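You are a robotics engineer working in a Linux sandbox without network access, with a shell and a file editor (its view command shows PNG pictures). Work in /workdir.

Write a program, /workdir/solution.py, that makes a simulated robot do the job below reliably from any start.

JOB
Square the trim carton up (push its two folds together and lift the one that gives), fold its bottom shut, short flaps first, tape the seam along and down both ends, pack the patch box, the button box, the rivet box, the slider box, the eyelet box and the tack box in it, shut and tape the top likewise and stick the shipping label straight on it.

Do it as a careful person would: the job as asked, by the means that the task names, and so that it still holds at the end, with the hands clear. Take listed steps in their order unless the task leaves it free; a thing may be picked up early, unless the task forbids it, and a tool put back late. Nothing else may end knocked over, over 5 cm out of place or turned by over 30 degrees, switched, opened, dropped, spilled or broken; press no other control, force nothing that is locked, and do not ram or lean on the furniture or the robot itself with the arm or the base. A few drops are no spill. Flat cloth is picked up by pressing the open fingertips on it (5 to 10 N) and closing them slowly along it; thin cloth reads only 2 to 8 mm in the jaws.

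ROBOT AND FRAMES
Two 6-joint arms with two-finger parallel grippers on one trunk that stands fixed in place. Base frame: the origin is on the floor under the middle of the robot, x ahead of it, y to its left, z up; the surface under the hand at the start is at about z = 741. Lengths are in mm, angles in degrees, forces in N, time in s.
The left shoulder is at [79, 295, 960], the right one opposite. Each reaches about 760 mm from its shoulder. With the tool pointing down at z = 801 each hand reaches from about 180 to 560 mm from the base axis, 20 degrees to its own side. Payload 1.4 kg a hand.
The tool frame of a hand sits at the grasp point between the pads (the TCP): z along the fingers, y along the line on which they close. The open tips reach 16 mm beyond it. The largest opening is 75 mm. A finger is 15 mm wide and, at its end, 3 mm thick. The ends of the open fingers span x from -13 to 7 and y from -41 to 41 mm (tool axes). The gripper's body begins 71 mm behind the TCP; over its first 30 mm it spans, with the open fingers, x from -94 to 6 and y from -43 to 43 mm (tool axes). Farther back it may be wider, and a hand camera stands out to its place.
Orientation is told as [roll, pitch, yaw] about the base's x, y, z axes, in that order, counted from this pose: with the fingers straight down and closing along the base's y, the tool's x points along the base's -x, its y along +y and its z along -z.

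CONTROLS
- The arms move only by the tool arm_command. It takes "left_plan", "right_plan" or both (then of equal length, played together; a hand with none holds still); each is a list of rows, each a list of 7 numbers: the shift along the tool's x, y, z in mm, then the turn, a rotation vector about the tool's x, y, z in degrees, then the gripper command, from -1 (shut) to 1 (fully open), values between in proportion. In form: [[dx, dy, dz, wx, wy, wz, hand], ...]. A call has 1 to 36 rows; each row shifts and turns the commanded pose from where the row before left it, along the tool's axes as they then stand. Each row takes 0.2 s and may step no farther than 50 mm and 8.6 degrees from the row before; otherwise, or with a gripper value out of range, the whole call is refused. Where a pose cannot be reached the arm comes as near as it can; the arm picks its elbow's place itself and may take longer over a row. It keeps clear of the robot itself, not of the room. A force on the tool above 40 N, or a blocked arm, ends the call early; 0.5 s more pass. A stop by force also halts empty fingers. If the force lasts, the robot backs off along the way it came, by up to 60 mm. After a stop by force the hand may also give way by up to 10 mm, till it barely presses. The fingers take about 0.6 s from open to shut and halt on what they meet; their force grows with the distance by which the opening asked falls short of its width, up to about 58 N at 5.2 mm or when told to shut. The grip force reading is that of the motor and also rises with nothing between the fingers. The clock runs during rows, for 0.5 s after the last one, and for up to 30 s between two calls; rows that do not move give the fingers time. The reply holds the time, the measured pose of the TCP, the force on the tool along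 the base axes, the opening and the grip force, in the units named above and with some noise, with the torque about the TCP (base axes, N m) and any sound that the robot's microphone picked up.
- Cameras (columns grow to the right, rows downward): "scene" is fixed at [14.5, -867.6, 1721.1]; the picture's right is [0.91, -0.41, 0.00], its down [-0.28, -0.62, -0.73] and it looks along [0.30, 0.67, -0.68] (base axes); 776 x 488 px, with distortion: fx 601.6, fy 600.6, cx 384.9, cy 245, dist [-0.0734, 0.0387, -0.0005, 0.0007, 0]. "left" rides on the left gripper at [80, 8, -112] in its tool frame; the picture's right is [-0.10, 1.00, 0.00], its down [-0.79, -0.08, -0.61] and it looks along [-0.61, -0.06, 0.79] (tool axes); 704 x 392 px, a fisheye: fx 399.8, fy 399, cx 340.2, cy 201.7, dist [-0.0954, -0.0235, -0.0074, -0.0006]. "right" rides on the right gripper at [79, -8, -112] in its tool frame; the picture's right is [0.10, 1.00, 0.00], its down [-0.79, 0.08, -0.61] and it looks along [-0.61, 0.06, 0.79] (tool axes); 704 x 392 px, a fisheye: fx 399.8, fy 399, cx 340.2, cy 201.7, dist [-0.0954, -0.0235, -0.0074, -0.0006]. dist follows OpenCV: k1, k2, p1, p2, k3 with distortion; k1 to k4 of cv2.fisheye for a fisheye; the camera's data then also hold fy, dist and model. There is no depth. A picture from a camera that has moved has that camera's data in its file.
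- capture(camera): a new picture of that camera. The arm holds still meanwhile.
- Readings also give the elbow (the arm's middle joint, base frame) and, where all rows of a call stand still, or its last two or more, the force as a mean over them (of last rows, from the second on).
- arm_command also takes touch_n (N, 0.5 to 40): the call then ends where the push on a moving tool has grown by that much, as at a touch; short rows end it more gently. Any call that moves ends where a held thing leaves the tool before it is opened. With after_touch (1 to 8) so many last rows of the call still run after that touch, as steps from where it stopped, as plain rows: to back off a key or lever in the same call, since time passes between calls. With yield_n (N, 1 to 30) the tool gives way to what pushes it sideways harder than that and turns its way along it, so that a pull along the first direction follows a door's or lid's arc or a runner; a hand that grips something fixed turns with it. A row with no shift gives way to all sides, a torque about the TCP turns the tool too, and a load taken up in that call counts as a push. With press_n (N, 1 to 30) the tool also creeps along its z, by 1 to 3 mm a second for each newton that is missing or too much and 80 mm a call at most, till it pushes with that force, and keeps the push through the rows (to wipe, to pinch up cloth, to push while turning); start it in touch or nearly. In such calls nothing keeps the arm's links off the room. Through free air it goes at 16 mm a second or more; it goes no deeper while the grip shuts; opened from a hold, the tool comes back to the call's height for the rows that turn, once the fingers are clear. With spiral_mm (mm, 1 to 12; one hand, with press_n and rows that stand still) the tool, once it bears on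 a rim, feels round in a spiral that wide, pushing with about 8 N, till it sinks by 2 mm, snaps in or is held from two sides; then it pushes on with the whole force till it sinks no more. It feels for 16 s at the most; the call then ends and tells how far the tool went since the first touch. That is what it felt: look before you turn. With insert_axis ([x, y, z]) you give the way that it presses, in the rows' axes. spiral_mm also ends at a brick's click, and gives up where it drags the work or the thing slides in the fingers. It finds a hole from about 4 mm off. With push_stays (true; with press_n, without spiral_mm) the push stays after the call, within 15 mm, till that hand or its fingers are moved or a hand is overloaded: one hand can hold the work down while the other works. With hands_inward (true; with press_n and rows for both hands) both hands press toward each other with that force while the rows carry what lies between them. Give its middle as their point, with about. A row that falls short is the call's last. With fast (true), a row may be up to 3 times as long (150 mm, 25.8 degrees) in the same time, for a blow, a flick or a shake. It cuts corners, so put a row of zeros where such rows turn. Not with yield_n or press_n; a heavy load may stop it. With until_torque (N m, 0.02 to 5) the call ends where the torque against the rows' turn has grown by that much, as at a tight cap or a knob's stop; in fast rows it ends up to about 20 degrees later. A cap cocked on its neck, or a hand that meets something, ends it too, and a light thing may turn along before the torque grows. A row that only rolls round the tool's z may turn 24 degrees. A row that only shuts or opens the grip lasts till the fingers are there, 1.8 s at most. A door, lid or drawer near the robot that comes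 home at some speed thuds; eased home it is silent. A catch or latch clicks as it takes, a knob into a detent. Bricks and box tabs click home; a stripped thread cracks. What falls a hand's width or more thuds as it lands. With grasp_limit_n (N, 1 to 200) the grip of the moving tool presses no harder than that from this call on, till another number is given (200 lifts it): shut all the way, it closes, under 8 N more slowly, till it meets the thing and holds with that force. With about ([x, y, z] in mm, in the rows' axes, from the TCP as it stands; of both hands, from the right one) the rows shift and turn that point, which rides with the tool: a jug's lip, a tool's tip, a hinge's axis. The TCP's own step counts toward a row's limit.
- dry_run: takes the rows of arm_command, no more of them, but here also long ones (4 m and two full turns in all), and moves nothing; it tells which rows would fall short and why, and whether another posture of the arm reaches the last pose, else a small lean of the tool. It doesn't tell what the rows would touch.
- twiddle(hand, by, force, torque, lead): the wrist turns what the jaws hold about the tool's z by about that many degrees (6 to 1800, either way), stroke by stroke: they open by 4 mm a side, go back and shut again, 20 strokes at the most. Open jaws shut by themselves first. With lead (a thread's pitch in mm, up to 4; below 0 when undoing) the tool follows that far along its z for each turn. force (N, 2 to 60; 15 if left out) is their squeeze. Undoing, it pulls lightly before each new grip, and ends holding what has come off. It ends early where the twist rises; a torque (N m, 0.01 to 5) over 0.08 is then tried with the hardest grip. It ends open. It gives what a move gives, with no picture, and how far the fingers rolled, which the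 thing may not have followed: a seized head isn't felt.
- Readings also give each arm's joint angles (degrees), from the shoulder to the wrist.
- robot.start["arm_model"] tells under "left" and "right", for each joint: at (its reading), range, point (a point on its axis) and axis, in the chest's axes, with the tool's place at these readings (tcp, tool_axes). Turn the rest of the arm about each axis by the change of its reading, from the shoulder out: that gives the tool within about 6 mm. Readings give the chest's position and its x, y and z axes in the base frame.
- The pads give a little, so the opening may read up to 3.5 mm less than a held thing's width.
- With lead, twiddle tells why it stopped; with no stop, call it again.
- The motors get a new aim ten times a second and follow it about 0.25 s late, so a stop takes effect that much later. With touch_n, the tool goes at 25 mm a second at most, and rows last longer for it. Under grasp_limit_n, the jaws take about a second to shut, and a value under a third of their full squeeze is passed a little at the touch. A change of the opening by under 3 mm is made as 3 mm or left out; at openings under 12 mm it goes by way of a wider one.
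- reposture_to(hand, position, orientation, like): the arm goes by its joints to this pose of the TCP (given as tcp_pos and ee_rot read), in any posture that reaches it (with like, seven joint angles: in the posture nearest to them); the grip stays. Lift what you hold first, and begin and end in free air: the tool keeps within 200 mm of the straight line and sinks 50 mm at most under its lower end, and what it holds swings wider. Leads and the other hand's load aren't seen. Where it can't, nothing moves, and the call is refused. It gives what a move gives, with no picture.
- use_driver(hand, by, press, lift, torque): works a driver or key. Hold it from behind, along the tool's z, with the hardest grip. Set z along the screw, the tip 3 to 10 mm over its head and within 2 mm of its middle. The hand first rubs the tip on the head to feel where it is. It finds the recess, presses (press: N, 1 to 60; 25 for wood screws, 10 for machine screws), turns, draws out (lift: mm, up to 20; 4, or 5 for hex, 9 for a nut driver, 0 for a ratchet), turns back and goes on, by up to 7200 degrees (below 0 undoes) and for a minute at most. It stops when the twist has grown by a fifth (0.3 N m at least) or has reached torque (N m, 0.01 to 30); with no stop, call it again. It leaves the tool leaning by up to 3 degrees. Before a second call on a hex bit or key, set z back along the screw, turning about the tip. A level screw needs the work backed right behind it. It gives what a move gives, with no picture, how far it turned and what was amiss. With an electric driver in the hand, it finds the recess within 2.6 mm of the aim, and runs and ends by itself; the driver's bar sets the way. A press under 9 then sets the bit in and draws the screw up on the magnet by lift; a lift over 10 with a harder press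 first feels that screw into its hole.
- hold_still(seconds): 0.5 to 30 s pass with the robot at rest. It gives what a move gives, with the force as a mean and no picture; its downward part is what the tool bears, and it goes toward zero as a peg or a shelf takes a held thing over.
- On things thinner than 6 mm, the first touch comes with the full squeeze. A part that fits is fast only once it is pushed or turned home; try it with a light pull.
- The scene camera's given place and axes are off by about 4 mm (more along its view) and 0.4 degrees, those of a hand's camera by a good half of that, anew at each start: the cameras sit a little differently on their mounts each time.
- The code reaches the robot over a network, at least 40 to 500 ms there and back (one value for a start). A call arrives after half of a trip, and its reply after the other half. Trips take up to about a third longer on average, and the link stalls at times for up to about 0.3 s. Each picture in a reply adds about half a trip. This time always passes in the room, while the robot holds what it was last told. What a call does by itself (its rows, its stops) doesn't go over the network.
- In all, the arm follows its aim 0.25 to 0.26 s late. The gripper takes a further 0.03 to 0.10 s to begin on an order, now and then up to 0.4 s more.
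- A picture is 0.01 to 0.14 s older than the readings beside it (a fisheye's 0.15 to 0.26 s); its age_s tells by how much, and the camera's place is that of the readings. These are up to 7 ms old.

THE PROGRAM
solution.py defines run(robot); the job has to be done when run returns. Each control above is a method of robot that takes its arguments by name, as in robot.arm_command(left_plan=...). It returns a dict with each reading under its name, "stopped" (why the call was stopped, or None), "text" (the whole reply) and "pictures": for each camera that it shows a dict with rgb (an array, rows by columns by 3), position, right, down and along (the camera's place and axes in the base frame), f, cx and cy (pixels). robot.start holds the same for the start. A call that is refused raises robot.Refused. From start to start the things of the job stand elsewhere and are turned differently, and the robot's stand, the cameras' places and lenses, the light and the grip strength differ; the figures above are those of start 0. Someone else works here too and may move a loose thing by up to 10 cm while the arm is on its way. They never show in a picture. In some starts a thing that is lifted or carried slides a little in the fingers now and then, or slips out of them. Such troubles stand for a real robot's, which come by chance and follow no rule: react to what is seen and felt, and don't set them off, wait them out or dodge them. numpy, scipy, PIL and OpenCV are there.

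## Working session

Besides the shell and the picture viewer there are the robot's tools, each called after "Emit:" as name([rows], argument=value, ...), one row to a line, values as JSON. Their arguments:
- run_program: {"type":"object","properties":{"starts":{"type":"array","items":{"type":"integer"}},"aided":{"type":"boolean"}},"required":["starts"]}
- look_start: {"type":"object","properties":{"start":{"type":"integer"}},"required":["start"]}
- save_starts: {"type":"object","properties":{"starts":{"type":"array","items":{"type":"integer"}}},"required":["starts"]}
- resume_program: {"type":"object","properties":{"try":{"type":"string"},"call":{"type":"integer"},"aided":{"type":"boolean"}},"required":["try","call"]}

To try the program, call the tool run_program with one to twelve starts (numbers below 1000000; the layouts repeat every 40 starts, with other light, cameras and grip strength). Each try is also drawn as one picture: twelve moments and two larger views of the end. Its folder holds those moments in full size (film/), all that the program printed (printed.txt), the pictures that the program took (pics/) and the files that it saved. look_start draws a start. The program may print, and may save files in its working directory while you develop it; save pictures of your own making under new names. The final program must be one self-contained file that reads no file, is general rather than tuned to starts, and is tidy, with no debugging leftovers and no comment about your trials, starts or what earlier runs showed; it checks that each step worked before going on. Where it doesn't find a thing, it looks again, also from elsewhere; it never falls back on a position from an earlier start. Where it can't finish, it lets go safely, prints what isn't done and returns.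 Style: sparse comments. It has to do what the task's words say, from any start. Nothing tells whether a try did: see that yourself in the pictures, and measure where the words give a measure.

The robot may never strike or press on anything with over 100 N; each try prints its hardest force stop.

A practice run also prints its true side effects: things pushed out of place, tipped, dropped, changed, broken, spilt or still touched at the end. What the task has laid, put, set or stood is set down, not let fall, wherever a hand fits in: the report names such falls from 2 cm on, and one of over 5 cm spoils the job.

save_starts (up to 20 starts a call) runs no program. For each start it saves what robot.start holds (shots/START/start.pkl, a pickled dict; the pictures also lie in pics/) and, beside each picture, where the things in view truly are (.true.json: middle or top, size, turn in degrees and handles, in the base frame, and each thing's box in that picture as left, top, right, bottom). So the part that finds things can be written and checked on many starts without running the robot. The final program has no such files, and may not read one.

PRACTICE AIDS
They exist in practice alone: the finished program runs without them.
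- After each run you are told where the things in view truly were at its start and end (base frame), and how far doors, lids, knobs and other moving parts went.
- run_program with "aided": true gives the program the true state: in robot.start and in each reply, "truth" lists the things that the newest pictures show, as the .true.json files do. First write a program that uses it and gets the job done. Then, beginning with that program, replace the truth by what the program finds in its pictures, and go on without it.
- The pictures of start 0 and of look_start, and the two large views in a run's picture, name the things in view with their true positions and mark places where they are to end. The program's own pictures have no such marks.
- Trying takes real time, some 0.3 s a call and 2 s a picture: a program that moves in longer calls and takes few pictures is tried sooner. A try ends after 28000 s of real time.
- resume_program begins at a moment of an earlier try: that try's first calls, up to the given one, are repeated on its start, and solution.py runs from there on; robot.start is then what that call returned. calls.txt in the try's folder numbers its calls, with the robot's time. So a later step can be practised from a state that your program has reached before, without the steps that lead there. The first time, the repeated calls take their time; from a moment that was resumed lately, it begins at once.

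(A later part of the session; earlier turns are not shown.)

```bash
cd /workdir && cp -r src old/src_120 && grep -B3 -A4 "SHORT #344" runs/120_start75/log.txt | cut -c1-110; grep -B1 -A2 "KEY #586" runs/120_start72/log.txt | cut -c1-100; grep -h "WARN drift left" runs/120_start7[58]/log.txt | cut -c1-80 | head; cd tmp; python3 - <<'E'
exec(open('st.py').read())
for n in (338,341,342,343,344,345):
    j=jobat('120_start75',n); a=j.arms; print(n,I(a.aim('left')),I(a.q('left')),I(a.force('left',TIP)@j.carton.R))
E
cd ..; W=120 ./lg.sh 120 70 "found table" "== 1" | grep -E "patch|nudge" | sed 's/make_room.*//' | tail -14
```

```text
#333 carry | l 379,140,821 F 1,-9,0 | r 382,-110,820 F 0,9,0
#337 watch C 376,13,794 yaw -1 up 0,0,-100 sh 86 fl 90,102,90,104|0,0,0,0 e 1,-2,1 -0.3 sh -1 fl 0,0,0,0 sup 2
== 8 turn the carton over: call 337, t=660 (real 94)
  SHORT #344 left  row 1 (row 1: the arm can't take that pose from this posture; short by 0.0 mm and 4.0 degre
#346 WARN drift left [-5.5 -2.3  2.9 -1.  -6.4 -4.6]
#348 watch C 389,28,794 yaw -15 up 0,0,100 sh 93 fl 0,0,0,0|90,102,90,104 e 0,0,1 0.0 sh 1 fl -1,0,1,0 sup 25,
#351 patch box 291,320,758 120 h36 e -2,0,0 0.0 tilt 0 sup 21,92,48
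#353 patch box 291,321,759 121 h36 e -1,0,1 0.7 tilt 0 sup 30,95,48
#585 roll (-138, -49, -3, 2) at -135,1,-51 F 2,1,1 w 21.8 lean -4
  KEY #586 heard snap, rip
#586 roll (-136, -49, -3, 5) at -137,1,-49 F 4,1,0 w 21.8 lean -4
#587 roll (-136, -39, -3, 5, 1) at -137,0,-42 F 4,1,2 w 21.8 lean -4
#205 WARN drift left [-0.2  1.  -1.6  1.2 -0.3 -0.2]
#346 WARN drift left [-5.5 -2.3  2.9 -1.  -6.4 -4.6]
#556 WARN drift left [-0.8  3.7 -4.9  2.7 -0.2 -3.7]
#647 WARN drift left [ 0.3 -1.   1.7 -0.7  0.3  0.6]
#308 WARN drift left [ 0.4  1.5 -0.2 -0.8  0.5 -0.1]
#332 WARN drift left [-4.3  0.2 -0.   0.3 -4.7 -2.9]
#336 WARN drift left [-0.   1.  -2.   1.1 -0.6 -0.4]
#407 WARN drift left [-0.2 -0.9  1.6 -0.9 -0.2 -0.1]
338 29,-8,120,46,56,-54 30,-9,120,46,56,-54 -1,0,-1
341 27,8,117,46,51,-75 27,7,117,46,50,-74 1,-1,-1
342 26,8,117,46,53,-76 27,7,117,46,50,-75 1,-1,-3
343 25,9,118,45,54,-76 27,7,117,46,50,-75 1,-2,-4
344 25,9,118,45,54,-76 27,7,117,46,49,-75 1,-2,-5
345 16,6,106,67,53,-87 13,7,107,68,49,-92 0,1,-3
#94 TROUBLE the patch box lies otherwise than planned for 
#110 nudge left 64,-37,-67 depth 16 from [692.2 -46.3] by 6,-29,0 room 16
#113 patch box 691,-47,749 101 h36 e -1,-1,-9 0.5 tilt 0 sup 30,75,60
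#121 patch box 702,-73,748 107 h36 e -3,1,-10 0.1 tilt 0 sup 33,86,51
#121 shift patch box right (0, 1, 42, 0, np.float64(13.0)) from [701.5 -72.9] to [430. 220.]
#124 patch box 704,-70,749 107 h36 e 0,-2,-9 0.4 tilt 0 sup 35,50,54
#128 patch box 706,-68,749 109 h36 e 1,-4,-9 2.0 tilt 0 sup 32,50,41
#131 grasped patch box (0, 1, 42, 0, np.float64(13.0)) w 67.9
#137 patch box 433,221,755 117 h36 e 0,-4,-3 -0.6 tilt 0 sup 35,47,54
#137 shift patch box left (1, -1, 0, 0, np.float64(0.0)) from [432.8 221.4] to [550. 280.]
#140 patch box 429,218,755 117 h36 e -1,1,-3 -0.6 tilt 0 sup 32,97,49
#142 patch box 429,218,755 117 h36 e -1,1,-3 -0.6 tilt 0 sup 37,98,50
#145 grasped patch box (1, -1, 0, 0, np.float64(0.0)) w 49.3
#151 patch box 549,279,752 74 h36 e -2,-1,-6 -0.5 tilt 0 sup 33,84,50
```

```bash
cd /workdir && python3 - <<'E'
import glob,re
for f in sorted(glob.glob('runs/1[0-2][0-9]_start*/log.txt')):
    L=open(f).read().splitlines(); o=[]
    for i,l in enumerate(L):
        m=re.search(r'#(\d+) WARN drift (\w+) \[(.*)\]',l)
        if m and max(abs(float(x)) for x in m[3].split())>3.5: o.append(m[1]+m[2][0]+':'+re.sub(r'#\d+ ','',L[i-1].strip())[:14])
    if o: print(f.split('/')[1],o)
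E
sed -n 339,347p runs/120_start75/calls.txt; cd tmp; python3 - <<'E'
exec(open('st.py').read())
S=states('120_start75')
for n in range(338,347):
    x=S[n]; l=x['last']; p,R=map(np.array,x['cmd']['left']); print(n,I(l['left_tcp_pos']),I(l['left_ee_rot']),'sent-read',I(p-l['left_tcp_pos']),I(rotvec(R@rpy(*l['left_ee_rot']).T)),'F',I(l['left_force']),l['left_grip_width'],[k for k in l if 'reach' in k])
E
```

```text
107_start130 ['215l:WARN drift lef']
116_start36 ['739r:TROUBLE an arm']
120_start75 ['346l:SHORT left  ro', '556l:SHORT left  ro']
120_start78 ['332l:SHORT left  ro']
339 665.6 s arm_command
340 667.2 s arm_command
341 669.4 s arm_command
342 670.4 s arm_command
343 671.3 s arm_command
344 672.9 s arm_command
345 674.1 s arm_command
346 677.6 s arm_command
347 677.6 s capture
338 289,94,969 2,-41,-94 sent-read -1,1,-3 0,1,0 F 0,-1,2 44.5 []
339 289,44,915 2,-42,-94 sent-read -1,1,-7 1,1,0 F -1,0,2 44.5 []
340 288,45,914 2,-42,-94 sent-read 0,1,-6 1,0,0 F -1,1,1 2.7 []
341 313,83,913 2,-43,-108 sent-read 3,5,-5 1,0,0 F -5,1,1 2.5 []
342 315,85,913 3,-43,-109 sent-read 6,10,-10 3,-1,1 F -2,-1,4 2.5 []
343 316,86,913 2,-43,-108 sent-read 6,15,-16 4,-1,1 F -1,-3,6 2.7 []
344 316,85,914 2,-43,-108 sent-read 7,16,-17 4,-1,1 F 0,0,0 45.1 ['left hand out of reach, approached as far as the arm can']
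345 334,150,954 2,-42,-108 sent-read 0,-2,6 3,-1,1 F 3,0,0 45.1 ['left hand out of reach, approached as far as the arm can']
346 282,151,1061 -4,-28,-53 sent-read -3,-12,6 4,-1,1 F 1,0,-2 75.0 []
```

```bash
cd /workdir && python3 - <<'E'
exec(open('tmp/ed.py').read())
s=open('src/b_arms.py').read(); a=s.index('    def mind_shortfall'); b=s.index('    def release')
s=s[:a]+'''    def mind_shortfall(self):
        """After a row that fell short, the robot's aim lies nearer to the hand; tells whether it kept an arm off itself."""
        found = re.findall(r"(left|right) hand out of reach.*: (.*?); short by ([\\d.]+) mm and ([\\d.]+) degrees", self.last["text"])
        for s, why, far, angle in found:
            (p, R), (at, H) = self.sent[s], self.reading(s)
            self.sent[s] = p + capped(at - p, float(far)), R @ from_rotvec(capped(rotvec(R.T @ H), float(angle)))
            self.correct(self.error)
            _, _, trunk = self.room["fixed"][0]
            trunk[0] += 4 * ("body" in why)
        return "would meet" in self.last["text"]

'''+s[b:]
open('src/b_arms.py','w').write(s)
sub('src/a_math.py','''def rz(''','''def capped(v, length):
    return v * min(1, length / (norm(v) + 1e-9))


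def rz(''')
sub('src/g_tape.py','''plan.roll((134, -35, 51, -6, -2))''','''plan.roll((134, -35, 51, -6, -2))''')
import re
s=open('src/g_tape.py').read(); s=s.replace(', -46, ',', -48, '); open('src/g_tape.py','w').write(s)
t="time_s: 268.4\nright hand out of reach, approached as far as the arm can: row 2 (row 2: the arm would meet the robot's body; short by 4.0 mm and 1.0 degrees)\nleft_x: 3"
print(re.findall(r"(left|right) hand out of reach.*: (.*?); short by ([\d.]+) mm and ([\d.]+) degrees",t))
E
grep -n "\-48" src/g_tape.py; grep -n "def capped" -B6 -A3 src/a_math.py; ./allmock.sh "3" && ./report.sh 3 | cut -c1-150;  NOMOCK=1 python3 mk.py t1.py
```

```text
[('right', "the arm would meet the robot's body", '4.0', '1.0')]
116:        plan.roll((along + 12, 12, 4, 1, -7), (-80, 12, 6, 1, -8), (-48, 12, 7, 1, -10))
124:        plan.roll((134, -48, 47, -6, -2))
129:            plan.roll((134, -48, lean, -4, -1))
130:        plan.roll((134, -48, lean), (155, -48, lean), (170, -36, lean))
49-
50-
51-def turn(axis, deg):
52-    return Rot.from_rotvec(unit(axis) * math.radians(deg)).as_matrix()
53-
54-
55:def capped(v, length):
56-    return v * min(1, length / (norm(v) + 1e-9))
57-
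58-
-- 3: mock ok  sh5 400,-110,747 0 room 22,0 
```

```bash
cd /workdir && ls && wc -l solution.py src/*.py && tail -30 solution.py
```

```text
allmock.sh
base.py
bot0.py
c1.py
c2.py
c3.py
c4.py
c5.py
c6.py
c7.py
c8.py
c9.py
crop.py
dev.py
dev2.py
devlib.py
final.py
geo.py
h1.py
h2.py
k10.py
k11.py
k12.py
k13.py
k14.py
k15.py
k16.py
k17.py
k18.py
k19.py
k20.py
k21.py
k22.py
k23.py
k24.py
k25.py
k26.py
k27.py
k28.py
k29.py
k9.py
last.sh
lastpic.sh
lg.sh
mk.py
mont.py
old
pics
r1.py
report.sh
runs
shots
sm.sh
solution.py
src
start0
stubs.py
t1.py
t2.py
t3.py
t4.py
t5.py
t5.tpl
tmp
vw.py
  2615 solution.py
   203 src/a_math.py
   340 src/b_arms.py
   112 src/b_shapes.py
    69 src/c_calib.py
   483 src/d_see.py
   214 src/e_grips.py
   405 src/f_job.py
   171 src/g_tape.py
   302 src/h_boxes.py
    86 src/i_label.py
    41 src/z_run.py
  5041 total
        o = S @ o
        nm = "front" if o[1] < -.5 else "back" if o[1] > .5 else "right" if o[0] * sx > 0 else "left"
        for k, top in ((i, S[2, 2] > 0), (i + 4, S[2, 2] < 0)):
            t = T.get("trim carton %s %s flap" % (nm, "top" if top else "bottom"))
            if t: out.flaps[k] = t["now"]
    out.err = e
    return out
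HAND = 1
def show(C):
    return "C %s yaw %.0f up %s sh %.0f fl %s|%s" % (I(C.centre), C.yaw, I(C.R[2] * 100), C.shear, I(C.flaps[:4]), I(C.flaps[4:]))

def level(C):
    up = np.argmax(np.abs(C.R[2])); axis = np.cross(C.R[:, up] * np.sign(C.R[2, up]), EZ)
    R = from_rotvec(np.degrees(axis)) @ C.R
    return Carton(C.centre, R, C.shear, C.flaps)
LAYOUT = dict(near=[223,178,273,268,223,328,223,223,178,198,223,178,223,268,178,220,220,220,173,220, 273,268,173,268,223,223,178,223,223,218], edge=[512,567,562,467,417,607,462,512,512,562,512,512,462,612,467,417,467,467,562,467, 612,517,612,512,462,612,512,467,512,417], foot=[685,660,730,680,660,770,690,690,630,640,700,585,675,745,615,665,640,680,655,655, 744,744,632,734,690,692,636,698,682,664], leaf={20:(49,-2),21:(76,-1),22:(20,10),23:(-56,-2),24:(-37,0),25:(146,2),26:(56,1),27:(-72,-6),28:(-27,-1),29:(-178,5)},
  label=[(613,-339),(567,-272),(538,-352),(643,-463),(528,-514),(582,-309),(523,-462),(516,-414),(450,-415),(571,-299),(529,-416),(449,-405),(498,-456),(558,-303),(450,-465),(540,-513),(483,-465),(671,-459),(516,-362),(580,-399),(609,-307),(588,-416),(442,-306),(540,-406),(486,-451),(547,-315),(568,-332),(522,-450),(500,-415),(643,-555)])
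MODEL = {'left': {'at': [14.68, 11.43, 0.0, 97.04, 71.39, 90.0, 14.83], 'range': [[-148.0, 173.0], [-88.0, 118.0], [0.0, 0.0], [2.0, 175.0], [-88.0, 88.0], [2.0, 178.0], [-118.0, 118.0]], 'point': [[60.0, 300.0, -40.9], [79.3, 294.9, 0.0], [79.3, 294.9, 0.0], [130.0, 281.6, 258.8], [373.1, 217.9, 238.0], [411.5, 207.9, 164.1], [373.4, 217.9, 128.7]], 'axis': [[0.0, 0.0, -1.0], [0.2535, 0.9673, 0.0], [0.0, 0.0, 0.0], [0.2535, 0.9673, 0.0], [0.2535, 0.9673, 0.0], [0.9673, -0.2535, 0.0024], [-0.0023, 0.0007, 1.0]], 'slides': [False, False, False, False, False, False, False], 'tcp': [329.7, 217.7, -2.4], 'tool_axes': [[-1.0, -0.0025, -0.0023], [-0.0025, 1.0, -0.0007], [0.0023, -0.0007, -1.0]]}, 'right': {'at': [44.82, 18.21, 0.0, 88.3, 73.09, 90.15, 44.75], 'range': [[-148.0, 173.0], [-88.0, 118.0], [0.0, 0.0], [2.0, 175.0], [-88.0, 88.0], [2.0, 178.0], [-118.0, 118.0]], 'point': [[60.0, -300.0, -40.9], [74.2, -285.9, 0.0], [74.2, -285.9, 0.0], [132.7, -227.7, 250.8], [311.4, -50.2, 238.7], [339.8, -22.0, 165.0], [312.0, -49.7, 129.4]], 'axis': [[0.0, 0.0, 1.0], [-0.7049, 0.7093, 0.0], [0.0, 0.0, 0.0], [-0.7049, 0.7093, 0.0], [-0.7049, 0.7093, 0.0], [-0.7093, -0.7049, -0.0071], [0.0069, 0.0031, -1.0]], 'slides': [False, False, False, False, False, False, False], 'tcp': [268.9, -49.3, -1.9], 'tool_axes': [[-1.0, -0.0012, -0.0069], [-0.0012, 1.0, 0.0031], [0.0069, 0.0031, -1.0]]}}
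def inspect(job, top=True):
    a, C = job.arms, job.carton
    for s, way in (("left", 1), ("right", -1)):
        at = C.top() + C.seam * way * 123 - EZ * 40; best = None
        for d, h, side, spin in itertools.product((140, 100, 60), (110, 170), (0, 60, -60, 120), (0, 40, -40, 80, -80, 120, -120)):
            q = a.gaze(s, at + C.seam * way * d + EZ * h + C.across * side, at, spin)
            if q is not None and a.kin[s].margin(q) > 5 and a.clearance({OTHER[s]: a.aim(OTHER[s]), s: q}, [s]) > 15: best = q; break
        if best is not None:
            a.travel(still=2, grip=OPEN, **{s: best}); dump("inspect", [a.picture(s)], C, way); a.travel(**{s: WATCH[0]})
def run(robot):
    job = mkjob(robot)
    if play(job, 0): inspect(job)
```

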